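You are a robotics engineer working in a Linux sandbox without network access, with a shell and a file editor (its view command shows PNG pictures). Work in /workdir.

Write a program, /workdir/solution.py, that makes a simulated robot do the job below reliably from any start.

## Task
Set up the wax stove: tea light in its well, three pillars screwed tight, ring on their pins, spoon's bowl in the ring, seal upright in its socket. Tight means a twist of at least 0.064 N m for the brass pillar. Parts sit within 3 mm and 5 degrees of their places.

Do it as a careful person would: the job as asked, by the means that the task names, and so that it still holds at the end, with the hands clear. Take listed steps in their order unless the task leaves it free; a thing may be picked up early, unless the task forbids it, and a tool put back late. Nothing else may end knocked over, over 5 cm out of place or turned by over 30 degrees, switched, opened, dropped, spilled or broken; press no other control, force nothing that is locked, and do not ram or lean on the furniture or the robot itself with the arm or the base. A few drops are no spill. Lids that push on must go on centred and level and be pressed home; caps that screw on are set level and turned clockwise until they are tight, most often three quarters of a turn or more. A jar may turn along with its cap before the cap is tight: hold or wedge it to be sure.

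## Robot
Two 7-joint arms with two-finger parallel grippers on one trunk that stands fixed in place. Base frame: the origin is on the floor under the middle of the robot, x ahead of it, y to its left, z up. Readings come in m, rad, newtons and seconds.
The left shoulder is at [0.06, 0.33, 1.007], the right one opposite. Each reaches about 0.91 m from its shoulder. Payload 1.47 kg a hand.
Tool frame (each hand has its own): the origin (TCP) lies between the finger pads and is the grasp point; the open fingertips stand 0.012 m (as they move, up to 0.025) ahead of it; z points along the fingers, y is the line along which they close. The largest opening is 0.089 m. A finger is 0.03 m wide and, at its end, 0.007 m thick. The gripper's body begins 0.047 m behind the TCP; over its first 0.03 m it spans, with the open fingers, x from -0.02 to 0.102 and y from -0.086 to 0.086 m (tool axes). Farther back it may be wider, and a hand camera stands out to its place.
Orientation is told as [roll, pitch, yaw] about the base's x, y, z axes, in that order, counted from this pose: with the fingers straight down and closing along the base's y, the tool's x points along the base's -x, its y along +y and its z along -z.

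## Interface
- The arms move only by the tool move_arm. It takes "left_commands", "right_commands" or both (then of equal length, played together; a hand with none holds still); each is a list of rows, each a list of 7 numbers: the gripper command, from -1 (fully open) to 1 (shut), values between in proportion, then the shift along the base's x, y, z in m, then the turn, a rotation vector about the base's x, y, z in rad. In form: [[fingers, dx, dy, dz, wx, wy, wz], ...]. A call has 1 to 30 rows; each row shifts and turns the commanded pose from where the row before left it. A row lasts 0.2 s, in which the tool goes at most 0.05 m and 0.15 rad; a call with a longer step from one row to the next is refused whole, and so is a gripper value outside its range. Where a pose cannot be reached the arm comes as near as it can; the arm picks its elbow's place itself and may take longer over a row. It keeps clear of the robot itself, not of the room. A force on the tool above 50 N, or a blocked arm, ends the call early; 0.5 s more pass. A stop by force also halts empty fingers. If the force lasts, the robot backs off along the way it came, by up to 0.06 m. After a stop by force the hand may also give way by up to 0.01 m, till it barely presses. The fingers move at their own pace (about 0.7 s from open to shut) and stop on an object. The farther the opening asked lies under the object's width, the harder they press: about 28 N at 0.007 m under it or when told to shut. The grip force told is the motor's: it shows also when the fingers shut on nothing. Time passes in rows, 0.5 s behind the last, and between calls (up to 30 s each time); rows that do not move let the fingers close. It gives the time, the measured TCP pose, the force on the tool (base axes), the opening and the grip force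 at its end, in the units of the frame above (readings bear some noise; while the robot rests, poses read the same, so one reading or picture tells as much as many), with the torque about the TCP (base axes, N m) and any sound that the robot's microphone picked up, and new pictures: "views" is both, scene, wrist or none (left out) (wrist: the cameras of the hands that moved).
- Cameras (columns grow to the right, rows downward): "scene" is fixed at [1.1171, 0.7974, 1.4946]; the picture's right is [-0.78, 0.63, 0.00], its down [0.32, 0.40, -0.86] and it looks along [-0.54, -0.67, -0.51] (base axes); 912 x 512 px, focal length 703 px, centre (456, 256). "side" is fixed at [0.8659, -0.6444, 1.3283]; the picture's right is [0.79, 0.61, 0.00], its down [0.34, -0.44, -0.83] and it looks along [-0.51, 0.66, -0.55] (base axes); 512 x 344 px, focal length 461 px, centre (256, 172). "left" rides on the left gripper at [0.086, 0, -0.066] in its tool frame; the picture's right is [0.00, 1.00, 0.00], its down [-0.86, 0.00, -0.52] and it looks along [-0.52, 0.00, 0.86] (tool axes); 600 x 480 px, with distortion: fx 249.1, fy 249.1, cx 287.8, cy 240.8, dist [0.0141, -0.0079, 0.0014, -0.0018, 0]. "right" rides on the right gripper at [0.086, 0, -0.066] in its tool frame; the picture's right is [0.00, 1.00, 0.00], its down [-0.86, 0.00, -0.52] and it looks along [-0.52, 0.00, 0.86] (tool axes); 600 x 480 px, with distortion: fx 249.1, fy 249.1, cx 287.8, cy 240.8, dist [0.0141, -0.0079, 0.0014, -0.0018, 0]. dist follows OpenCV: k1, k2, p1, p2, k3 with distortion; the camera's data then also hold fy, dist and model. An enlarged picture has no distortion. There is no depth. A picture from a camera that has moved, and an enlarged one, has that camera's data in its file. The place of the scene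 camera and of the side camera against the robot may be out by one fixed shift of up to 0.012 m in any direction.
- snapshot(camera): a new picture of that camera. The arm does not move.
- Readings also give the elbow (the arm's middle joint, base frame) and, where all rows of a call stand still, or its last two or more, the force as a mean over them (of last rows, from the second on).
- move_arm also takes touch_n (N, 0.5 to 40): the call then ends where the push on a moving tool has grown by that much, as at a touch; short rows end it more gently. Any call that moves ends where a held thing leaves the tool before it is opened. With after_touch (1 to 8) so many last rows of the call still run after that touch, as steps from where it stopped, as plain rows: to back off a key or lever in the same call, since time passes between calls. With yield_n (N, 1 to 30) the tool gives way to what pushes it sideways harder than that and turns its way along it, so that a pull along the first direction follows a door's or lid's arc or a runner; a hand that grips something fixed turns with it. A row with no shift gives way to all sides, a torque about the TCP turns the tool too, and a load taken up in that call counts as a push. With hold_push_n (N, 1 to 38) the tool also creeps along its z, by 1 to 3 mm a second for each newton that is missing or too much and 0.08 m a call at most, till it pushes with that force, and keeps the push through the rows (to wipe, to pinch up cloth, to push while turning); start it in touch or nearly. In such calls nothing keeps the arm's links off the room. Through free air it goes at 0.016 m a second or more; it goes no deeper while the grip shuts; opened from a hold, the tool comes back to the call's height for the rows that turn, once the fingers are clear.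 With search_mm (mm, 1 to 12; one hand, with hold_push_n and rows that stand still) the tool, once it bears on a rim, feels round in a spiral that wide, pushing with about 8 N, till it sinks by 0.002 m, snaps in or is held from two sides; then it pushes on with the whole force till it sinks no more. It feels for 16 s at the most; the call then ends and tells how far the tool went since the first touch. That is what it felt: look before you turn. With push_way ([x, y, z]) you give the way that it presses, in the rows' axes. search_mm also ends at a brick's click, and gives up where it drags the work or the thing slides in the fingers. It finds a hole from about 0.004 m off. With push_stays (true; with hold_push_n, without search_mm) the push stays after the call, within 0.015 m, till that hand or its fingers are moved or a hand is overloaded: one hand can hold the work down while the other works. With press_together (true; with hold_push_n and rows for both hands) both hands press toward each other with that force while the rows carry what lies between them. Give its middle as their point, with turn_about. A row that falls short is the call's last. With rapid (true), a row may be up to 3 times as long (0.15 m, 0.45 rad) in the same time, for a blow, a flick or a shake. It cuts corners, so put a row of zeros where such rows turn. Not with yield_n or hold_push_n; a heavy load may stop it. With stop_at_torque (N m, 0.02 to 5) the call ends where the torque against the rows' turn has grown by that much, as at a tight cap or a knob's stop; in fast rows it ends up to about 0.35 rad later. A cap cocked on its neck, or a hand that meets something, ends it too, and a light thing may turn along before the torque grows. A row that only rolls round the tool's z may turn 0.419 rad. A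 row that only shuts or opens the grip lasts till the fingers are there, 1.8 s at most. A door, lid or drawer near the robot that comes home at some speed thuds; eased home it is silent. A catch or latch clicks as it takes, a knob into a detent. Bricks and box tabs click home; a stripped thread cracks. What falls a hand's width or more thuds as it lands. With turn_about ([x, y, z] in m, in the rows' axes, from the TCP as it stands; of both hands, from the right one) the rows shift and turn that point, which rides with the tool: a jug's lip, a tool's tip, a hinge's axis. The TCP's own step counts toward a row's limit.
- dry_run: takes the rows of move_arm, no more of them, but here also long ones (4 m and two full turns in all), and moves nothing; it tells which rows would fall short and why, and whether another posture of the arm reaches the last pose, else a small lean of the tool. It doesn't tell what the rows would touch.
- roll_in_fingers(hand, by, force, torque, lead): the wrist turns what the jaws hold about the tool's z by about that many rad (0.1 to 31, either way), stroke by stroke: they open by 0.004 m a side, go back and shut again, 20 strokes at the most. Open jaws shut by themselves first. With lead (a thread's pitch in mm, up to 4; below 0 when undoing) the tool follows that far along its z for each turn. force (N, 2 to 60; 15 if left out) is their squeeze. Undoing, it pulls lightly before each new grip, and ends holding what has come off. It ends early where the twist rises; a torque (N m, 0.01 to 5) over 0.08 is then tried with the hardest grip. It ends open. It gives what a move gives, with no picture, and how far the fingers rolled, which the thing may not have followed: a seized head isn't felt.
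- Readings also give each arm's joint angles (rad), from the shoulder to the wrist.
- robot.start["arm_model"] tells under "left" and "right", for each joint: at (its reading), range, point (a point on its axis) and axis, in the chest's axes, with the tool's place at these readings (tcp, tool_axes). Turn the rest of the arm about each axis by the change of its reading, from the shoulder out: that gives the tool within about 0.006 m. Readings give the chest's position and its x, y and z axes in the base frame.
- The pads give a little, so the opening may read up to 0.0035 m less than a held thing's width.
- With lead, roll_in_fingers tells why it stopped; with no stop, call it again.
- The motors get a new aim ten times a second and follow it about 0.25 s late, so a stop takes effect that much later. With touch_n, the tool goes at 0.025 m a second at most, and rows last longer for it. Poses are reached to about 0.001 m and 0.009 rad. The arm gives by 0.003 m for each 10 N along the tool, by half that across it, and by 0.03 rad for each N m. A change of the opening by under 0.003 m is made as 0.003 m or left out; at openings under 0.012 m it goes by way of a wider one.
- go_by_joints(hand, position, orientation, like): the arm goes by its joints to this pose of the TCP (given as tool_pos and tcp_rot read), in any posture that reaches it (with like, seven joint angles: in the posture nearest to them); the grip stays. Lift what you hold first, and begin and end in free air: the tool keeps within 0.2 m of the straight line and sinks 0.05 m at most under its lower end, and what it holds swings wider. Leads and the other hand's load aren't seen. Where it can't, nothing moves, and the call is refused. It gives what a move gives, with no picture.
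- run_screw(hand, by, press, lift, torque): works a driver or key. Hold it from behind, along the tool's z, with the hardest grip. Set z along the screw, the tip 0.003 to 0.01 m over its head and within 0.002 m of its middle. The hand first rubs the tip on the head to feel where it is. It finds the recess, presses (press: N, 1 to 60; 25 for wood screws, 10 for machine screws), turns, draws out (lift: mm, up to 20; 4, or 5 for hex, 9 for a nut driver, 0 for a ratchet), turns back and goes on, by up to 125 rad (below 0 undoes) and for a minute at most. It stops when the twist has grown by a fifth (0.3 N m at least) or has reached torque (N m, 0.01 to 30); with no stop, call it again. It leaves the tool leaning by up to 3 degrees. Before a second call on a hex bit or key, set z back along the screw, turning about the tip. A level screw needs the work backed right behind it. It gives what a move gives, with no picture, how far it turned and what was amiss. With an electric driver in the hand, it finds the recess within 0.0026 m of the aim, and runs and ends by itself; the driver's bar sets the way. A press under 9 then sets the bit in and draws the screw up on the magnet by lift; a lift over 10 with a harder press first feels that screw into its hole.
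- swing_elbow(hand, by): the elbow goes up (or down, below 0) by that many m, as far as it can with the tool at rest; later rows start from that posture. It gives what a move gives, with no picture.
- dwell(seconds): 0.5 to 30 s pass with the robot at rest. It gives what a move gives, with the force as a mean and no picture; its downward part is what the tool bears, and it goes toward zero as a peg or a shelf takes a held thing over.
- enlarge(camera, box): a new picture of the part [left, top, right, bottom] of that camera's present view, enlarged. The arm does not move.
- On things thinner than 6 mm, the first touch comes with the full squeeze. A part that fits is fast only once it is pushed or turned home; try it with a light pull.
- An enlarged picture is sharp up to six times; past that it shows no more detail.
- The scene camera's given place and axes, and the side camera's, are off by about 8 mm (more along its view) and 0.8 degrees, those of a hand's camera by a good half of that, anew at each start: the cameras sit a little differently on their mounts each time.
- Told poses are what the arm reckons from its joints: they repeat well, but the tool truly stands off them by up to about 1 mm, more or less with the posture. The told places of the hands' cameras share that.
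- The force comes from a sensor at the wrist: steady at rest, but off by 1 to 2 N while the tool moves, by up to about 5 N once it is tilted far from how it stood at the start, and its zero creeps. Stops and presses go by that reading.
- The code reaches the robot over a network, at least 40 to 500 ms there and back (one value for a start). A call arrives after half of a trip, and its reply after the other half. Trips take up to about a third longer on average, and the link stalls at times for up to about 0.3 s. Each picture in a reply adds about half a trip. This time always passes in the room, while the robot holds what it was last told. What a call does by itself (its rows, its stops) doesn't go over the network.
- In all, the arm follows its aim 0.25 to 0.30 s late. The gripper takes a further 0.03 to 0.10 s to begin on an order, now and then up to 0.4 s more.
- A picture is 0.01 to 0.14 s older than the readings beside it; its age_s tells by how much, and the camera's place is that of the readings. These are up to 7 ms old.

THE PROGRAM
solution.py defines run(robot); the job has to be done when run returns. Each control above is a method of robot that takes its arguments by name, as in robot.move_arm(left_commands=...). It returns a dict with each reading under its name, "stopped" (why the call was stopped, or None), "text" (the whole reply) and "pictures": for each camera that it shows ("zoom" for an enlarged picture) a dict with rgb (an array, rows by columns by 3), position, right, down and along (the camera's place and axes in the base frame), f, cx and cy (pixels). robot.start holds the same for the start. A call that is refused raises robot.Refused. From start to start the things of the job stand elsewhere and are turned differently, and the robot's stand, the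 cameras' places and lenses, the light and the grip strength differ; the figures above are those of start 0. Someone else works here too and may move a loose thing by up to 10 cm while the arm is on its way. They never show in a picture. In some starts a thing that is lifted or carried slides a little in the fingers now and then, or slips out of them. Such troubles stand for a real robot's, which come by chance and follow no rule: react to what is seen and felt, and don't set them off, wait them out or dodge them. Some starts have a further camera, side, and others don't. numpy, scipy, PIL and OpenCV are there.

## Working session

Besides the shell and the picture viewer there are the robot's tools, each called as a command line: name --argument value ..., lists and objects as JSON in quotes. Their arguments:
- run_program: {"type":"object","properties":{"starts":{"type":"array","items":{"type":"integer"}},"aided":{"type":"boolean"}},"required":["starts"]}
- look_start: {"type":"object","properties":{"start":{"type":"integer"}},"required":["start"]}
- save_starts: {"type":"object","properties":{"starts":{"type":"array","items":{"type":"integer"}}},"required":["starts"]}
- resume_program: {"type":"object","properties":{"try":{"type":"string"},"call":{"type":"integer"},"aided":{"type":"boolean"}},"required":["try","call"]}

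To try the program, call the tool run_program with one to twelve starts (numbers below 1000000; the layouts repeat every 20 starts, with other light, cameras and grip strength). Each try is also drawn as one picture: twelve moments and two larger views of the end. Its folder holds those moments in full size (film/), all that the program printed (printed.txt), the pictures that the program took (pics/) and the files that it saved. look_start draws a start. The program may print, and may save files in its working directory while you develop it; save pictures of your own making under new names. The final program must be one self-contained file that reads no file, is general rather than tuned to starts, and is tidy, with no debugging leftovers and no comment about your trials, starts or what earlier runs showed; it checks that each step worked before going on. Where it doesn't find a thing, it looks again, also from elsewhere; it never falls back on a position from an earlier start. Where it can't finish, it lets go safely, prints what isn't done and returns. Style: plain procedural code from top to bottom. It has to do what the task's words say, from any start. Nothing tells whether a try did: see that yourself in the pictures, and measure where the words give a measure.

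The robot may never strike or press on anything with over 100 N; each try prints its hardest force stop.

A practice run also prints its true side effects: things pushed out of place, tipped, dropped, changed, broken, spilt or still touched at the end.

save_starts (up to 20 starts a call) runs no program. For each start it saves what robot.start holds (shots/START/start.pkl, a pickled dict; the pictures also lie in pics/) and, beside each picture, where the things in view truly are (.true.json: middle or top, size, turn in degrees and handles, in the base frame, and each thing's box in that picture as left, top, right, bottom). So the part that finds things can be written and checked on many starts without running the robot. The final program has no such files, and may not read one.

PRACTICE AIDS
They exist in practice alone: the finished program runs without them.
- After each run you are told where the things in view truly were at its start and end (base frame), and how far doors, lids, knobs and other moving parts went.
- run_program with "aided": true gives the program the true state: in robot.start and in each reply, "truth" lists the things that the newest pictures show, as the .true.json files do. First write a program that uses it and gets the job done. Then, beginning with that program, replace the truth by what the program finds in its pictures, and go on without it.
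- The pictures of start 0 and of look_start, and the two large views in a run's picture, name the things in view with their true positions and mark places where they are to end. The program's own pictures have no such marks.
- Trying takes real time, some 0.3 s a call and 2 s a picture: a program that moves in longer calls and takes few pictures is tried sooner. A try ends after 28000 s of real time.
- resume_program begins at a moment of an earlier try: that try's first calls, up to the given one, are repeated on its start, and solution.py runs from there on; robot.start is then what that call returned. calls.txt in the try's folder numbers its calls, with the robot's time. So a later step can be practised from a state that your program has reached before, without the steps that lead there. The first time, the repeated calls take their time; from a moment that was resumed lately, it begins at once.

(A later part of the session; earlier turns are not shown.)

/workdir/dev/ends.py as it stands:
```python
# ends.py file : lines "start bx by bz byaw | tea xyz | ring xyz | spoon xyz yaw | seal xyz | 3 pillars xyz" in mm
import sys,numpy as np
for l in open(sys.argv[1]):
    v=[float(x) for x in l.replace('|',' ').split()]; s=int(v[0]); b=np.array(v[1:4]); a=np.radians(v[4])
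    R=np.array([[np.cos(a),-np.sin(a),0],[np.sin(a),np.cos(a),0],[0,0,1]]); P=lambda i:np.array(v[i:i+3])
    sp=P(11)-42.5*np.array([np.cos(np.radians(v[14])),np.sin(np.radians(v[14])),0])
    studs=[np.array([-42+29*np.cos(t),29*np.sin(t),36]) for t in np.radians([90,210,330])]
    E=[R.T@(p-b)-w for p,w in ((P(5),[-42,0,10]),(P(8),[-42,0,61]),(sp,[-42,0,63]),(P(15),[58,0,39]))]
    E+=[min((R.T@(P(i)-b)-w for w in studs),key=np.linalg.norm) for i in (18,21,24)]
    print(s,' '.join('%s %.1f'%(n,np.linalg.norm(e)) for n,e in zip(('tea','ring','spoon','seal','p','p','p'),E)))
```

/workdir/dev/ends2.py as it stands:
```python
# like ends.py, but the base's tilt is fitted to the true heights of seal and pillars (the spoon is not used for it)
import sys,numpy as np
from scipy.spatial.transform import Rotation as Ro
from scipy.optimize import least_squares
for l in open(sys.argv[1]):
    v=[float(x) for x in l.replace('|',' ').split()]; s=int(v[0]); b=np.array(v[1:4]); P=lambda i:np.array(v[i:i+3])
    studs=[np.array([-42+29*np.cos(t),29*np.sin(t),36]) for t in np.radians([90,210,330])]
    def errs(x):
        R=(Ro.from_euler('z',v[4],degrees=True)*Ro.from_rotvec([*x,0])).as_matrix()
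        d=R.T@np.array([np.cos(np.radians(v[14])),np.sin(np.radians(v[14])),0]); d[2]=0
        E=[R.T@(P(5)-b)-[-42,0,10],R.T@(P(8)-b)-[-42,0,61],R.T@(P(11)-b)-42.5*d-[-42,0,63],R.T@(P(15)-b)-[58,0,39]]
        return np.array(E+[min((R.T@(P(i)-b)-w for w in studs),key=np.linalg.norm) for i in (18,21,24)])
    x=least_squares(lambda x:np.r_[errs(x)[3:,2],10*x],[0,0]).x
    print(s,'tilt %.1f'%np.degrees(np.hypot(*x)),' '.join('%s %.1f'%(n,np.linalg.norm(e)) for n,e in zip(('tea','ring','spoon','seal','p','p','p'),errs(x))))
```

View /workdir/dev/m.png

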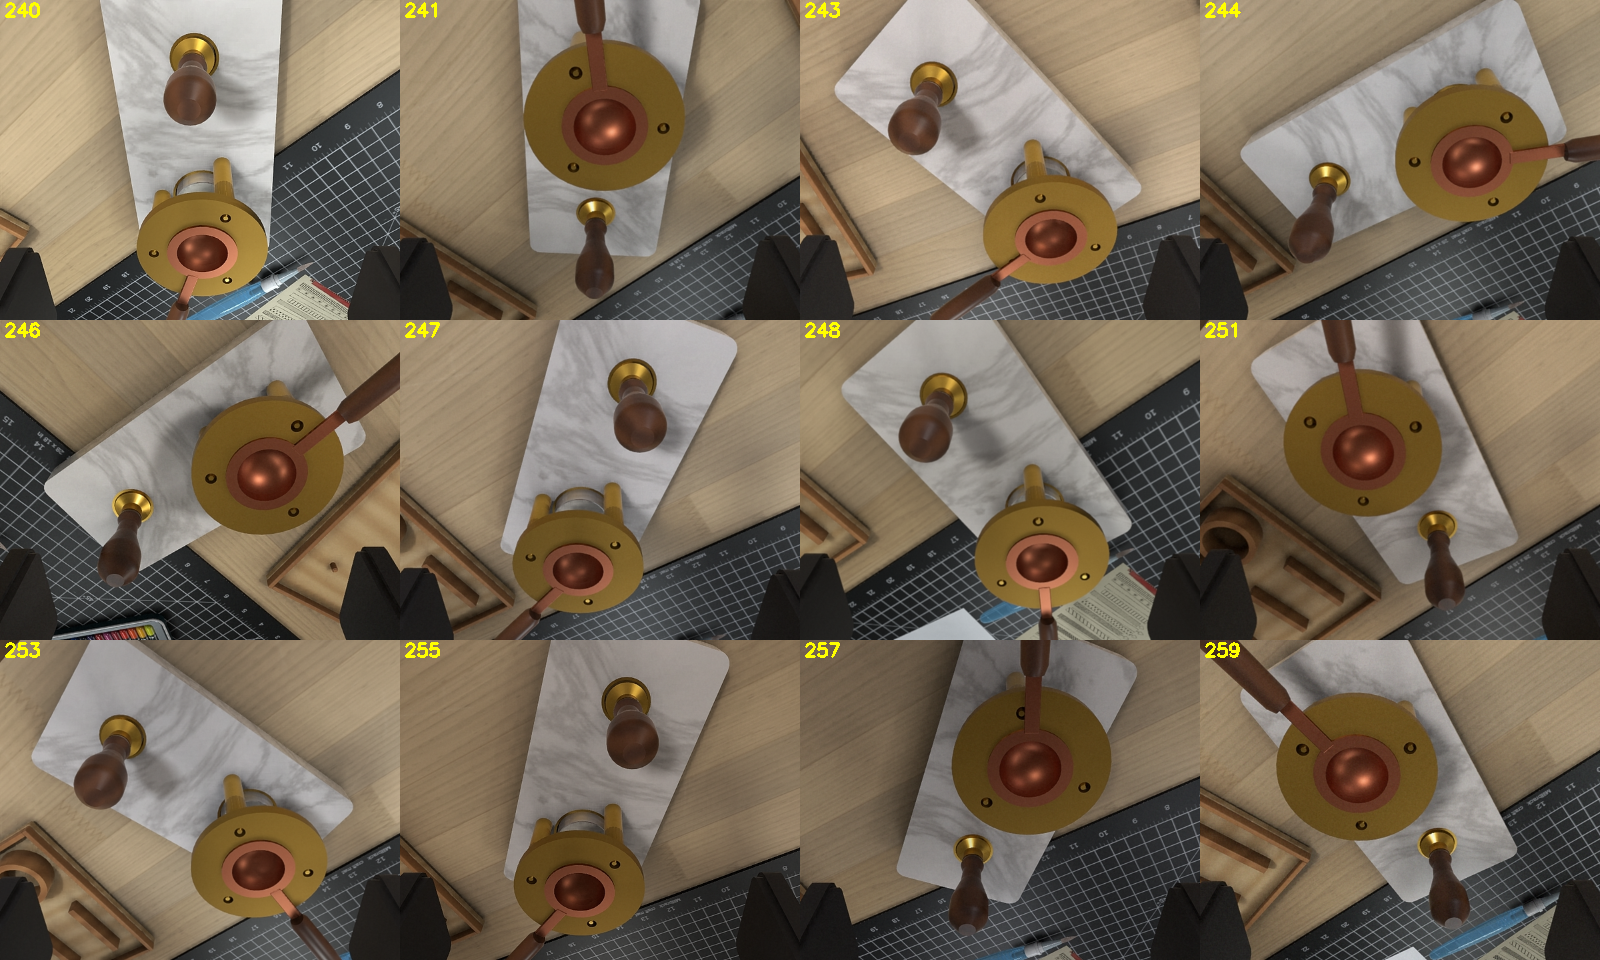

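run_program --starts '[242,245,249,250,252,254,256,258,266,267,276,278]'

```text
start 242: the program ran to its end; ended at 906 s after 399 calls; force stops 0; side effects: none; picture: runs/036_start242/film.png
truly, at the start (base frame, m): marble stove base middle [0.46, 0.138, 0.774], turned 12.0 degrees; tea light middle [0.447, 0.309, 0.775], turned 156.0 degrees; brass ring middle [0.533, -0.048, 0.783], turned -93.0 degrees; melting spoon middle [0.425, -0.079, 0.783], turned 85.0 degrees; wax seal middle [0.562, -0.229, 0.801], turned 176.0 degrees; brass pillar middle [0.533, 0.41, 0.796], turned -104.0 degrees; brass pillar middle [0.52, 0.357, 0.796], turned -104.0 degrees; brass pillar middle [0.506, 0.303, 0.796], turned -104.0 degrees; spoon tray middle [0.502, -0.087, 0.772], turned -93.0 degrees; pillar tray middle [0.486, 0.365, 0.767], turned -104.0 degrees; brush cap middle [0.65, -0.207, 0.768], turned 10.0 degrees
truly, at the end (base frame, m): marble stove base middle [0.459, 0.138, 0.774], turned 12.0 degrees; tea light middle [0.419, 0.129, 0.784], turned 121.0 degrees; brass ring middle [0.419, 0.129, 0.835], turned 12.0 degrees; melting spoon middle [0.376, 0.127, 0.837], turned -177.0 degrees; wax seal middle [0.516, 0.15, 0.813], turned -151.0 degrees; brass pillar middle [0.446, 0.12, 0.81], turned 168.0 degrees; brass pillar middle [0.412, 0.157, 0.81], turned 160.0 degrees; brass pillar middle [0.397, 0.11, 0.81], turned -123.0 degrees; pillar tray middle [0.486, 0.365, 0.767], turned -104.0 degrees
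truly, parts that move: heat tool switch slides from 0 (shut) to 12 (open) mm: 0 at the start, 0 to 0 on the way, 0 at the end
Setback: the ring left the fingers
The wax stove is set up.

start 245: the program ran to its end; ended at 877 s after 386 calls; force stops 0; side effects: none; picture: runs/036_start245/film.png
truly, at the start (base frame, m): marble stove base middle [0.576, 0.025, 0.774], turned -15.0 degrees; tea light middle [0.689, 0.284, 0.768], turned 172.0 degrees; brass ring middle [0.583, -0.155, 0.783], turned -80.0 degrees; melting spoon middle [0.528, -0.331, 0.776], turned -89.0 degrees; wax seal middle [0.6, -0.344, 0.801], turned -151.0 degrees; brass pillar middle [0.599, 0.289, 0.796], turned -82.0 degrees; brass pillar middle [0.607, 0.234, 0.796], turned -82.0 degrees; brass pillar middle [0.614, 0.18, 0.796], turned -82.0 degrees; spoon tray middle [0.563, -0.199, 0.772], turned -80.0 degrees; chipboard gift tag middle [0.76, 0.635, 0.761], turned -82.0 degrees; blank white card middle [0.79, 0.765, 0.76], its own corners [[0.717, 0.815, 0.76], [0.723, 0.707, 0.76], [0.863, 0.715, 0.76], [0.857, 0.822, 0.76]], 100% lying open
truly, at the end (base frame, m): marble stove base middle [0.574, 0.025, 0.774], turned -14.0 degrees; tea light middle [0.533, 0.035, 0.784], turned -172.0 degrees; brass ring middle [0.534, 0.035, 0.835], turned -14.0 degrees; melting spoon middle [0.491, 0.039, 0.837], turned 176.0 degrees; wax seal middle [0.631, 0.01, 0.813], turned -121.0 degrees; brass pillar middle [0.541, 0.063, 0.81], turned -106.0 degrees; brass pillar middle [0.554, 0.015, 0.81], turned -39.0 degrees; brass pillar middle [0.506, 0.027, 0.81], turned -51.0 degrees; pillar tray middle [0.572, 0.23, 0.767], turned -82.0 degrees; spoon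 tray middle [0.563, -0.199, 0.772], turned -80.0 degrees
The wax stove is set up.

start 249: the program ran to its end; ended at 1038 s after 514 calls; force stops 0; side effects: none; picture: runs/036_start249/film.png
truly, at the start (base frame, m): marble stove base middle [0.613, -0.022, 0.776], turned -95.0 degrees; tea light middle [0.481, 0.248, 0.775], turned -55.0 degrees; brass ring middle [0.538, -0.198, 0.783], turned -86.0 degrees; melting spoon middle [0.464, -0.23, 0.784], turned -86.0 degrees; wax seal middle [0.634, -0.202, 0.801], turned -119.0 degrees; brass pillar middle [0.529, 0.315, 0.796], turned -64.0 degrees; brass pillar middle [0.553, 0.265, 0.796], turned -64.0 degrees; brass pillar middle [0.577, 0.216, 0.796], turned -64.0 degrees; pillar tray middle [0.522, 0.25, 0.767], turned -64.0 degrees; spoon tray middle [0.513, -0.239, 0.772], turned -86.0 degrees; brush cap middle [0.7, -0.307, 0.768], turned 10.0 degrees
truly, at the end (base frame, m): marble stove base middle [0.603, -0.02, 0.774], turned -91.0 degrees; tea light middle [0.604, 0.022, 0.784], turned 35.0 degrees; brass ring middle [0.604, 0.022, 0.835], turned 149.0 degrees; melting spoon middle [0.589, 0.062, 0.837], turned 109.0 degrees; wax seal middle [0.602, -0.078, 0.813], turned -99.0 degrees; brass pillar middle [0.59, 0.047, 0.81], turned -89.0 degrees; brass pillar middle [0.633, 0.022, 0.81], turned -24.0 degrees; brass pillar middle [0.589, -0.003, 0.81], turned -33.0 degrees; pillar tray middle [0.522, 0.25, 0.767], turned -64.0 degrees; spoon tray middle [0.513, -0.239, 0.772], turned -86.0 degrees
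Setback: the tea light did not go down into its place
The wax stove is set up.

start 250: the program ran to its end; ended at 855 s after 391 calls; force stops 0; side effects: none; picture: runs/036_start250/film.png
truly, at the start (base frame, m): marble stove base middle [0.481, 0.08, 0.774], turned -154.0 degrees; tea light middle [0.482, 0.38, 0.775], turned 52.0 degrees; brass ring middle [0.54, -0.076, 0.783], turned -89.0 degrees; melting spoon middle [0.464, -0.104, 0.784], turned -89.0 degrees; wax seal middle [0.478, -0.245, 0.801], turned 166.0 degrees; brass pillar middle [0.536, 0.4, 0.796], turned -96.0 degrees; brass pillar middle [0.53, 0.345, 0.796], turned -96.0 degrees; brass pillar middle [0.525, 0.29, 0.796], turned -96.0 degrees; spoon tray middle [0.512, -0.116, 0.772], turned -89.0 degrees; brush cap middle [0.65, -0.207, 0.768], turned 10.0 degrees; pillar tray middle [0.495, 0.349, 0.767], turned -96.0 degrees; mixing saucer middle [0.675, -0.34, 0.768], turned -90.0 degrees
truly, at the end (base frame, m): marble stove base middle [0.48, 0.08, 0.774], turned -154.0 degrees; tea light middle [0.518, 0.098, 0.784], turned 59.0 degrees; brass ring middle [0.518, 0.098, 0.835], turned -34.0 degrees; melting spoon middle [0.56, 0.102, 0.837], turned 6.0 degrees; wax seal middle [0.428, 0.054, 0.813], turned -158.0 degrees; brass pillar middle [0.534, 0.122, 0.81], turned 165.0 degrees; brass pillar middle [0.489, 0.1, 0.81], turned -178.0 degrees; brass pillar middle [0.531, 0.072, 0.81], turned -96.0 degrees; pillar tray middle [0.495, 0.349, 0.767], turned -96.0 degrees
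Setback: the tea light is not where it was seen
The wax stove is set up.

start 252: the program ran to its end; ended at 928 s after 380 calls; force stops 0; side effects: none; picture: runs/036_start252/film.png
truly, at the start (base frame, m): marble stove base middle [0.504, 0.04, 0.774], turned -73.0 degrees; tea light middle [0.508, 0.34, 0.775], turned 82.0 degrees; brass ring middle [0.527, -0.149, 0.783], turned -85.0 degrees; melting spoon middle [0.476, -0.277, 0.777], turned -48.0 degrees; wax seal middle [0.622, -0.141, 0.801], turned 123.0 degrees; brass pillar middle [0.574, 0.327, 0.796], turned -106.0 degrees; brass pillar middle [0.559, 0.274, 0.796], turned -106.0 degrees; brass pillar middle [0.544, 0.221, 0.796], turned -106.0 degrees; spoon tray middle [0.502, -0.191, 0.772], turned -85.0 degrees; pillar tray middle [0.525, 0.283, 0.767], turned -106.0 degrees; brush cap middle [0.7, -0.257, 0.768], turned 10.0 degrees; water brush middle [0.762, -0.028, 0.769], turned -89.0 degrees
truly, at the end (base frame, m): marble stove base middle [0.503, 0.04, 0.774], turned -72.0 degrees; tea light middle [0.491, 0.08, 0.784], turned 8.0 degrees; brass ring middle [0.49, 0.08, 0.835], turned 168.0 degrees; melting spoon middle [0.465, 0.114, 0.837], turned 127.0 degrees; wax seal middle [0.52, -0.015, 0.813], turned 133.0 degrees; brass pillar middle [0.484, 0.052, 0.81], turned 153.0 degrees; brass pillar middle [0.469, 0.1, 0.81], turned 159.0 degrees; brass pillar middle [0.518, 0.089, 0.81], turned -128.0 degrees; pillar tray middle [0.525, 0.283, 0.767], turned -106.0 degrees; spoon tray middle [0.502, -0.191, 0.772], turned -85.0 degrees
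The wax stove is set up.

start 254: the program ran to its end; ended at 854 s after 386 calls; force stops 0; side effects: none; picture: runs/036_start254/film.png
truly, at the start (base frame, m): marble stove base middle [0.565, 0.008, 0.774], turned -22.0 degrees; tea light middle [0.571, 0.166, 0.775], turned 84.0 degrees; brass ring middle [0.613, -0.179, 0.783], turned -102.0 degrees; melting spoon middle [0.503, -0.203, 0.775], turned -72.0 degrees; wax seal middle [0.578, -0.244, 0.809], turned 180.0 degrees; brass pillar middle [0.592, 0.28, 0.796], turned -74.0 degrees; brass pillar middle [0.607, 0.227, 0.796], turned -74.0 degrees; brass pillar middle [0.622, 0.174, 0.796], turned -74.0 degrees; spoon tray middle [0.578, -0.212, 0.772], turned -102.0 degrees; pillar tray middle [0.574, 0.217, 0.767], turned -74.0 degrees; brush cap middle [0.75, -0.307, 0.768], turned 10.0 degrees
truly, at the end (base frame, m): marble stove base middle [0.564, 0.008, 0.774], turned -22.0 degrees; tea light middle [0.525, 0.024, 0.784], turned 84.0 degrees; brass ring middle [0.525, 0.023, 0.835], turned -142.0 degrees; melting spoon middle [0.483, 0.033, 0.837], turned 167.0 degrees; wax seal middle [0.617, -0.015, 0.813], turned -172.0 degrees; brass pillar middle [0.496, 0.02, 0.81], turned -107.0 degrees; brass pillar middle [0.543, 0.001, 0.81], turned -60.0 degrees; brass pillar middle [0.536, 0.051, 0.81], turned -31.0 degrees; pillar tray middle [0.573, 0.217, 0.767], turned -74.0 degrees
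Setback: the tea light left the fingers
The wax stove is set up.

start 256: the program ran to its end; ended at 814 s after 379 calls; force stops 0; side effects: none; picture: runs/036_start256/film.png
truly, at the start (base frame, m): marble stove base middle [0.473, 0.108, 0.774], turned -148.0 degrees; tea light middle [0.43, 0.346, 0.775], turned 52.0 degrees; brass ring middle [0.487, -0.085, 0.783], turned -101.0 degrees; melting spoon middle [0.407, -0.097, 0.784], turned -101.0 degrees; wax seal middle [0.395, -0.215, 0.801], turned 121.0 degrees; brass pillar middle [0.499, 0.413, 0.796], turned -99.0 degrees; brass pillar middle [0.491, 0.358, 0.796], turned -99.0 degrees; brass pillar middle [0.482, 0.304, 0.796], turned -99.0 degrees; spoon tray middle [0.452, -0.119, 0.772], turned -101.0 degrees; pillar tray middle [0.456, 0.364, 0.767], turned -99.0 degrees; brush cap middle [0.65, -0.207, 0.768], turned 10.0 degrees
truly, at the end (base frame, m): marble stove base middle [0.473, 0.108, 0.774], turned -148.0 degrees; tea light middle [0.508, 0.131, 0.784], turned 95.0 degrees; brass ring middle [0.508, 0.131, 0.835], turned -28.0 degrees; melting spoon middle [0.55, 0.126, 0.837], turned -7.0 degrees; wax seal middle [0.423, 0.077, 0.813], turned 147.0 degrees; brass pillar middle [0.524, 0.106, 0.81], turned 165.0 degrees; brass pillar middle [0.479, 0.13, 0.81], turned 165.0 degrees; brass pillar middle [0.522, 0.157, 0.81], turned -92.0 degrees; pillar tray middle [0.456, 0.364, 0.767], turned -99.0 degrees
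The wax stove is set up.

start 258: the program ran to its end; ended at 801 s after 395 calls; force stops 0; side effects: none; picture: runs/036_start258/film.png
truly, at the start (base frame, m): marble stove base middle [0.564, -0.068, 0.774], turned 24.0 degrees; tea light middle [0.571, 0.287, 0.767], turned 156.0 degrees; brass ring middle [0.617, -0.272, 0.783], turned -89.0 degrees; melting spoon middle [0.5, -0.387, 0.767], turned -78.0 degrees; wax seal middle [0.626, -0.367, 0.809], turned -89.0 degrees; brass pillar middle [0.629, 0.205, 0.796], turned -111.0 degrees; brass pillar middle [0.609, 0.153, 0.796], turned -111.0 degrees; brass pillar middle [0.59, 0.102, 0.796], turned -111.0 degrees; spoon tray middle [0.59, -0.313, 0.772], turned -89.0 degrees; brush cap middle [0.75, -0.357, 0.768], turned 10.0 degrees; pillar tray middle [0.577, 0.166, 0.767], turned -111.0 degrees; mixing saucer middle [0.775, -0.49, 0.768], turned -90.0 degrees; water brush middle [0.812, -0.128, 0.769], turned -89.0 degrees
truly, at the end (base frame, m): marble stove base middle [0.564, -0.067, 0.774], turned 24.0 degrees; tea light middle [0.525, -0.084, 0.784], turned -168.0 degrees; brass ring middle [0.526, -0.084, 0.835], turned 144.0 degrees; melting spoon middle [0.486, -0.101, 0.837], turned -156.0 degrees; wax seal middle [0.616, -0.044, 0.813], turned -66.0 degrees; brass pillar middle [0.508, -0.107, 0.81], turned 151.0 degrees; brass pillar middle [0.554, -0.087, 0.81], turned -146.0 degrees; brass pillar middle [0.514, -0.057, 0.81], turned -64.0 degrees; spoon tray middle [0.59, -0.313, 0.772], turned -89.0 degrees
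The wax stove is set up.

start 266: the program ran to its end; ended at 884 s after 380 calls; force stops 0; side effects: none; picture: runs/036_start266/film.png
truly, at the start (base frame, m): marble stove base middle [0.543, 0.142, 0.776], turned -8.0 degrees; tea light middle [0.468, 0.358, 0.775], turned 26.0 degrees; brass ring middle [0.519, -0.06, 0.783], turned -84.0 degrees; melting spoon middle [0.435, -0.182, 0.776], turned -18.0 degrees; wax seal middle [0.456, -0.104, 0.809], turned -73.0 degrees; brass pillar middle [0.503, 0.399, 0.796], turned -76.0 degrees; brass pillar middle [0.517, 0.346, 0.796], turned -76.0 degrees; brass pillar middle [0.53, 0.292, 0.796], turned -76.0 degrees; pillar tray middle [0.483, 0.337, 0.767], turned -76.0 degrees; spoon tray middle [0.495, -0.103, 0.772], turned -84.0 degrees; brush cap middle [0.65, -0.207, 0.768], turned 10.0 degrees
truly, at the end (base frame, m): marble stove base middle [0.541, 0.143, 0.776], turned -8.0 degrees; tea light middle [0.499, 0.149, 0.785], turned 38.0 degrees; brass ring middle [0.499, 0.15, 0.836], turned -128.0 degrees; melting spoon middle [0.455, 0.148, 0.837], turned -178.0 degrees; wax seal middle [0.597, 0.135, 0.816], turned -41.0 degrees; brass pillar middle [0.472, 0.138, 0.81], turned -110.0 degrees; brass pillar middle [0.521, 0.131, 0.811], turned -36.0 degrees; brass pillar middle [0.503, 0.178, 0.811], turned -24.0 degrees; pillar tray middle [0.483, 0.337, 0.767], turned -76.0 degrees
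The wax stove is set up.

start 267: the program ran to its end; ended at 884 s after 382 calls; force stops 0; side effects: none; picture: runs/036_start267/film.png
truly, at the start (base frame, m): marble stove base middle [0.585, 0.052, 0.774], turned 129.0 degrees; tea light middle [0.558, 0.371, 0.775], turned 144.0 degrees; brass ring middle [0.618, -0.145, 0.783], turned -90.0 degrees; melting spoon middle [0.491, -0.21, 0.767], turned 94.0 degrees; wax seal middle [0.689, -0.193, 0.801], turned 57.0 degrees; brass pillar middle [0.612, 0.366, 0.796], turned -88.0 degrees; brass pillar middle [0.615, 0.311, 0.796], turned -88.0 degrees; brass pillar middle [0.617, 0.256, 0.796], turned -88.0 degrees; spoon tray middle [0.59, -0.185, 0.772], turned -90.0 degrees; brush cap middle [0.75, -0.257, 0.768], turned 10.0 degrees
truly, at the end (base frame, m): marble stove base middle [0.585, 0.052, 0.774], turned 129.0 degrees; tea light middle [0.612, 0.019, 0.784], turned 12.0 degrees; brass ring middle [0.612, 0.019, 0.835], turned 129.0 degrees; melting spoon middle [0.625, -0.021, 0.837], turned -71.0 degrees; wax seal middle [0.549, 0.097, 0.813], turned 92.0 degrees; brass pillar middle [0.607, 0.048, 0.81], turned -118.0 degrees; brass pillar middle [0.638, 0.009, 0.81], turned -42.0 degrees; brass pillar middle [0.589, 0.001, 0.81], turned -37.0 degrees; pillar tray middle [0.58, 0.31, 0.767], turned -88.0 degrees
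The wax stove is set up.

start 276: the program ran to its end; ended at 854 s after 390 calls; force stops 0; side effects: none; picture: runs/036_start276/film.png
truly, at the start (base frame, m): marble stove base middle [0.473, 0.108, 0.774], turned -148.0 degrees; tea light middle [0.43, 0.346, 0.775], turned 52.0 degrees; brass ring middle [0.487, -0.085, 0.783], turned -101.0 degrees; melting spoon middle [0.407, -0.097, 0.784], turned -101.0 degrees; wax seal middle [0.395, -0.215, 0.801], turned 121.0 degrees; brass pillar middle [0.499, 0.413, 0.796], turned -99.0 degrees; brass pillar middle [0.491, 0.358, 0.796], turned -99.0 degrees; brass pillar middle [0.482, 0.304, 0.796], turned -99.0 degrees; spoon tray middle [0.452, -0.119, 0.772], turned -101.0 degrees; pillar tray middle [0.456, 0.364, 0.767], turned -99.0 degrees; brush cap middle [0.65, -0.207, 0.768], turned 10.0 degrees
truly, at the end (base frame, m): marble stove base middle [0.47, 0.109, 0.774], turned -147.0 degrees; tea light middle [0.505, 0.133, 0.784], turned 97.0 degrees; brass ring middle [0.505, 0.133, 0.835], turned -27.0 degrees; melting spoon middle [0.547, 0.127, 0.837], turned -7.0 degrees; wax seal middle [0.421, 0.077, 0.813], turned 146.0 degrees; brass pillar middle [0.521, 0.108, 0.81], turned 169.0 degrees; brass pillar middle [0.476, 0.131, 0.81], turned 167.0 degrees; brass pillar middle [0.518, 0.158, 0.81], turned -93.0 degrees; pillar tray middle [0.456, 0.363, 0.767], turned -99.0 degrees
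The wax stove is set up.

start 278: the program ran to its end; ended at 786 s after 366 calls; force stops 0; side effects: none; picture: runs/036_start278/film.png
truly, at the start (base frame, m): marble stove base middle [0.564, -0.068, 0.774], turned 24.0 degrees; tea light middle [0.571, 0.287, 0.767], turned 156.0 degrees; brass ring middle [0.617, -0.272, 0.783], turned -89.0 degrees; melting spoon middle [0.5, -0.387, 0.767], turned -78.0 degrees; wax seal middle [0.626, -0.367, 0.809], turned -89.0 degrees; brass pillar middle [0.629, 0.205, 0.796], turned -111.0 degrees; brass pillar middle [0.609, 0.153, 0.796], turned -111.0 degrees; brass pillar middle [0.59, 0.102, 0.796], turned -111.0 degrees; pillar tray middle [0.577, 0.166, 0.767], turned -111.0 degrees; spoon tray middle [0.59, -0.313, 0.772], turned -89.0 degrees
truly, at the end (base frame, m): marble stove base middle [0.564, -0.067, 0.774], turned 24.0 degrees; tea light middle [0.526, -0.085, 0.784], turned -168.0 degrees; brass ring middle [0.525, -0.084, 0.835], turned 144.0 degrees; melting spoon middle [0.486, -0.101, 0.837], turned -156.0 degrees; wax seal middle [0.617, -0.044, 0.813], turned -59.0 degrees; brass pillar middle [0.508, -0.108, 0.81], turned 144.0 degrees; brass pillar middle [0.513, -0.058, 0.81], turned 134.0 degrees; brass pillar middle [0.554, -0.087, 0.81], turned -156.0 degrees; spoon tray middle [0.59, -0.313, 0.772], turned -89.0 degrees
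The wax stove is set up.
```

```bash
cd /workdir && diff solution.py dev/solution_v7_clean.py && echo same; cat > /tmp/e036.txt <<'EOF'
242 459 138 774 12 | 419 129 784 | 419 129 835 | 376 127 837 -177 | 516 150 813 | 446 120 810 412 157 810 397 110 810
245 574 25 774 -14 | 533 35 784 | 534 35 835 | 491 39 837 176 | 631 10 813 | 541 63 810 554 15 810 506 27 810
249 603 -20 774 -91 | 604 22 784 | 604 22 835 | 589 62 837 109 | 602 -78 813 | 590 47 810 633 22 810 589 -3 810
250 480 80 774 -154 | 518 98 784 | 518 98 835 | 560 102 837 6 | 428 54 813 | 534 122 810 489 100 810 531 72 810
252 503 40 774 -72 | 491 80 784 | 490 80 835 | 465 114 837 127 | 520 -15 813 | 484 52 810 469 100 810 518 89 810
254 564 8 774 -22 | 525 24 784 | 525 23 835 | 483 33 837 167 | 617 -15 813 | 496 20 810 543 1 810 536 51 810
256 473 108 774 -148 | 508 131 784 | 508 131 835 | 550 126 837 -7 | 423 77 813 | 524 106 810 479 130 810 522 157 810
258 564 -67 774 24 | 525 -84 784 | 526 -84 835 | 486 -101 837 -156 | 616 -44 813 | 508 -107 810 554 -87 810 514 -57 810
266 541 143 776 -8 | 499 149 785 | 499 150 836 | 455 148 837 -178 | 597 135 816 | 472 138 810 521 131 811 503 178 811
267 585 52 774 129 | 612 19 784 | 612 19 835 | 625 -21 837 -71 | 549 97 813 | 607 48 810 638 9 810 589 1 810
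276 470 109 774 -147 | 505 133 784 | 505 133 835 | 547 127 837 -7 | 421 77 813 | 521 108 810 476 131 810 518 158 810
278 564 -67 774 24 | 526 -85 784 | 525 -84 835 | 486 -101 837 -156 | 617 -44 813 | 508 -108 810 513 -58 810 554 -87 810
EOF
python3 dev/ends2.py /tmp/e036.txt; ls runs | tail -30; ls runs/036_start249; cat runs/036_start249/printed.txt
```

```text
same
242 tilt 0.0 tea 1.1 ring 1.1 spoon 0.5 seal 0.3 p 0.6 p 0.6 p 0.6
245 tilt 0.0 tea 0.3 ring 0.8 spoon 0.9 seal 1.2 p 0.8 p 0.1 p 0.7
249 tilt 0.0 tea 0.3 ring 0.3 spoon 0.9 seal 0.0 p 0.5 p 0.6 p 0.2
250 tilt 0.0 tea 0.5 ring 0.5 spoon 0.9 seal 0.6 p 0.5 p 0.5 p 0.6
252 tilt 0.0 tea 1.0 ring 0.1 spoon 0.6 seal 0.9 p 0.4 p 0.8 p 0.4
254 tilt 0.0 tea 0.3 ring 0.7 spoon 0.7 seal 1.5 p 0.5 p 0.1 p 0.4
256 tilt 0.0 tea 1.0 ring 1.0 spoon 1.2 seal 0.9 p 0.3 p 1.0 p 1.2
258 tilt 0.0 tea 0.6 ring 0.4 spoon 0.9 seal 1.1 p 0.8 p 0.5 p 0.6
266 tilt 1.6 tea 0.3 ring 1.9 spoon 1.1 seal 0.7 p 0.5 p 0.6 p 0.9
267 tilt 0.0 tea 0.7 ring 0.7 spoon 0.3 seal 0.5 p 0.1 p 0.5 p 0.2
276 tilt 0.0 tea 1.1 ring 1.1 spoon 0.5 seal 0.5 p 0.4 p 0.7 p 0.5
278 tilt 0.0 tea 1.0 ring 0.6 spoon 0.9 seal 0.6 p 0.7 p 0.9 p 0.5
034_start166
034_start167
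034_start168
034_start169
034_start170
034_start171
035_start240
035_start241
035_start243
035_start244
035_start246
035_start247
035_start248
035_start251
035_start253
035_start255
035_start257
035_start259
036_start242
036_start245
036_start249
036_start250
036_start252
036_start254
036_start256
036_start258
036_start266
036_start267
036_start276
036_start278
calls.txt
film
film.png
pics
printed.txt
solution.py
Setback: the tea light did not go down into its place
The wax stove is set up.
```

```bash
cd /workdir && cat dev/ends2.py; head -150 runs/036_start249/calls.txt | cut -c1-220; ls runs/036_start249/pics | head -80
```

```text
# like ends.py, but the base's tilt is fitted to the true heights of seal and pillars (the spoon is not used for it)
import sys,numpy as np
from scipy.spatial.transform import Rotation as Ro
from scipy.optimize import least_squares
for l in open(sys.argv[1]):
    v=[float(x) for x in l.replace('|',' ').split()]; s=int(v[0]); b=np.array(v[1:4]); P=lambda i:np.array(v[i:i+3])
    studs=[np.array([-42+29*np.cos(t),29*np.sin(t),36]) for t in np.radians([90,210,330])]
    def errs(x):
        R=(Ro.from_euler('z',v[4],degrees=True)*Ro.from_rotvec([*x,0])).as_matrix()
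        d=R.T@np.array([np.cos(np.radians(v[14])),np.sin(np.radians(v[14])),0]); d[2]=0
        E=[R.T@(P(5)-b)-[-42,0,10],R.T@(P(8)-b)-[-42,0,61],R.T@(P(11)-b)-42.5*d-[-42,0,63],R.T@(P(15)-b)-[58,0,39]]
        return np.array(E+[min((R.T@(P(i)-b)-w for w in studs),key=np.linalg.norm) for i in (18,21,24)])
    x=least_squares(lambda x:np.r_[errs(x)[3:,2],10*x],[0,0]).x
    print(s,'tilt %.1f'%np.degrees(np.hypot(*x)),' '.join('%s %.1f'%(n,np.linalg.norm(e)) for n,e in zip(('tea','ring','spoon','seal','p','p','p'),errs(x))))
1 3.5 s move_arm
2 5.2 s move_arm
3 6.3 s dwell
4 6.4 s enlarge
5 9.9 s move_arm
6 11.0 s dwell
7 11.0 s enlarge
8 16.0 s move_arm
9 17.0 s dwell
10 17.1 s enlarge
11 18.8 s move_arm
12 19.8 s dwell
13 19.9 s enlarge
14 22.4 s move_arm
15 23.5 s dwell
16 23.6 s enlarge
17 26.8 s move_arm
18 27.9 s dwell
19 28.0 s enlarge
20 29.6 s move_arm
21 30.6 s dwell
22 30.7 s enlarge
23 33.5 s move_arm
24 34.6 s dwell
25 34.7 s enlarge
26 38.8 s move_arm
27 39.9 s dwell
28 39.9 s enlarge
29 49.8 s move_arm
30 53.6 s move_arm
31 54.7 s dwell
32 54.8 s enlarge
33 56.6 s move_arm
34 57.7 s dwell
35 57.7 s enlarge
36 60.4 s move_arm
37 61.5 s dwell
38 61.5 s enlarge
39 64.7 s move_arm
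40 65.8 s dwell
41 65.8 s enlarge
42 67.2 s move_arm
43 68.2 s dwell
44 68.3 s enlarge
45 70.4 s move_arm
46 71.5 s dwell
47 71.5 s enlarge
48 74.8 s move_arm
49 75.9 s dwell
50 76.0 s enlarge
51 88.9 s move_arm
52 90.0 s dwell
53 90.1 s enlarge
54 93.6 s move_arm
55 94.6 s dwell
56 94.7 s enlarge
57 102.9 s dry_run
58 106.1 s move_arm
59 107.3 s move_arm
60 108.4 s dwell
61 108.4 s enlarge
62 112.2 s move_arm
63 113.6 s move_arm
64 114.6 s dwell
65 114.7 s enlarge
66 116.1 s move_arm
67 117.2 s dwell
68 118.6 s move_arm
69 120.0 s move_arm
70 122.5 s move_arm
71 123.6 s dwell
72 123.7 s enlarge
73 124.3 s enlarge
74 128.5 s move_arm
75 129.5 s dwell
76 129.6 s enlarge
77 130.3 s enlarge
78 131.2 s move_arm
79 132.3 s dwell
80 133.1 s move_arm
81 134.2 s dwell
82 135.0 s move_arm
83 136.1 s dwell
84 136.9 s move_arm
85 137.9 s dwell
86 139.9 s move_arm
87 141.0 s dwell
88 158.2 s move_arm
89 159.3 s dwell
90 159.3 s enlarge
91 160.9 s move_arm
92 161.9 s move_arm
93 163.0 s dwell
94 163.0 s enlarge
95 163.9 s enlarge
96 164.8 s move_arm
97 165.9 s dwell
98 167.9 s move_arm
99 169.0 s dwell
100 186.2 s move_arm
101 187.3 s dwell
102 187.4 s enlarge
103 188.9 s move_arm
104 189.9 s move_arm
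105 190.9 s dwell
106 191.0 s enlarge
107 192.2 s enlarge
108 193.1 s move_arm
109 194.2 s dwell
110 196.1 s move_arm
111 197.2 s dwell
112 214.4 s move_arm
113 215.4 s dwell
114 215.5 s enlarge
115 217.4 s move_arm
116 218.8 s move_arm
117 220.4 s move_arm
118 221.5 s dwell
119 221.6 s enlarge
120 222.3 s enlarge
121 226.5 s move_arm
122 227.6 s dwell
123 227.7 s enlarge
124 228.3 s enlarge
125 229.3 s move_arm
126 230.3 s dwell
127 232.2 s move_arm
128 233.3 s dwell
129 250.5 s move_arm
130 251.6 s dwell
131 251.7 s enlarge
132 253.2 s move_arm
133 254.2 s move_arm
134 255.3 s dwell
135 255.3 s enlarge
136 256.1 s enlarge
137 257.0 s move_arm
138 258.1 s dwell
139 260.1 s move_arm
140 261.2 s dwell
141 278.4 s move_arm
142 279.5 s dwell
143 279.5 s enlarge
144 281.0 s move_arm
145 282.1 s move_arm
146 283.2 s dwell
147 283.3 s enlarge
148 284.0 s enlarge
149 284.9 s move_arm
150 286.0 s dwell
000_left.json
000_left.png
000_right.json
000_right.png
000_scene.json
000_scene.png
000_side.json
000_side.png
005_zoom.json
005_zoom.png
009_zoom.json
009_zoom.png
013_zoom.json
013_zoom.png
016_zoom.json
016_zoom.png
020_zoom.json
020_zoom.png
024_zoom.json
024_zoom.png
027_zoom.json
027_zoom.png
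031_zoom.json
031_zoom.png
035_zoom.json
035_zoom.png
040_zoom.json
040_zoom.png
044_zoom.json
044_zoom.png
047_zoom.json
047_zoom.png
051_zoom.json
051_zoom.png
054_zoom.json
054_zoom.png
058_zoom.json
058_zoom.png
062_zoom.json
062_zoom.png
066_zoom.json
066_zoom.png
070_zoom.json
070_zoom.png
077_zoom.json
077_zoom.png
082_zoom.json
082_zoom.png
090_zoom.json
090_zoom.png
091_zoom.json
091_zoom.png
095_zoom.json
095_zoom.png
096_zoom.json
096_zoom.png
111_zoom.json
111_zoom.png
115_zoom.json
115_zoom.png
116_zoom.json
116_zoom.png
125_zoom.json
125_zoom.png
129_zoom.json
129_zoom.png
130_zoom.json
130_zoom.png
139_zoom.json
139_zoom.png
144_zoom.json
144_zoom.png
145_zoom.json
145_zoom.png
149_zoom.json
149_zoom.png
150_zoom.json
150_zoom.png
158_zoom.json
158_zoom.png
```

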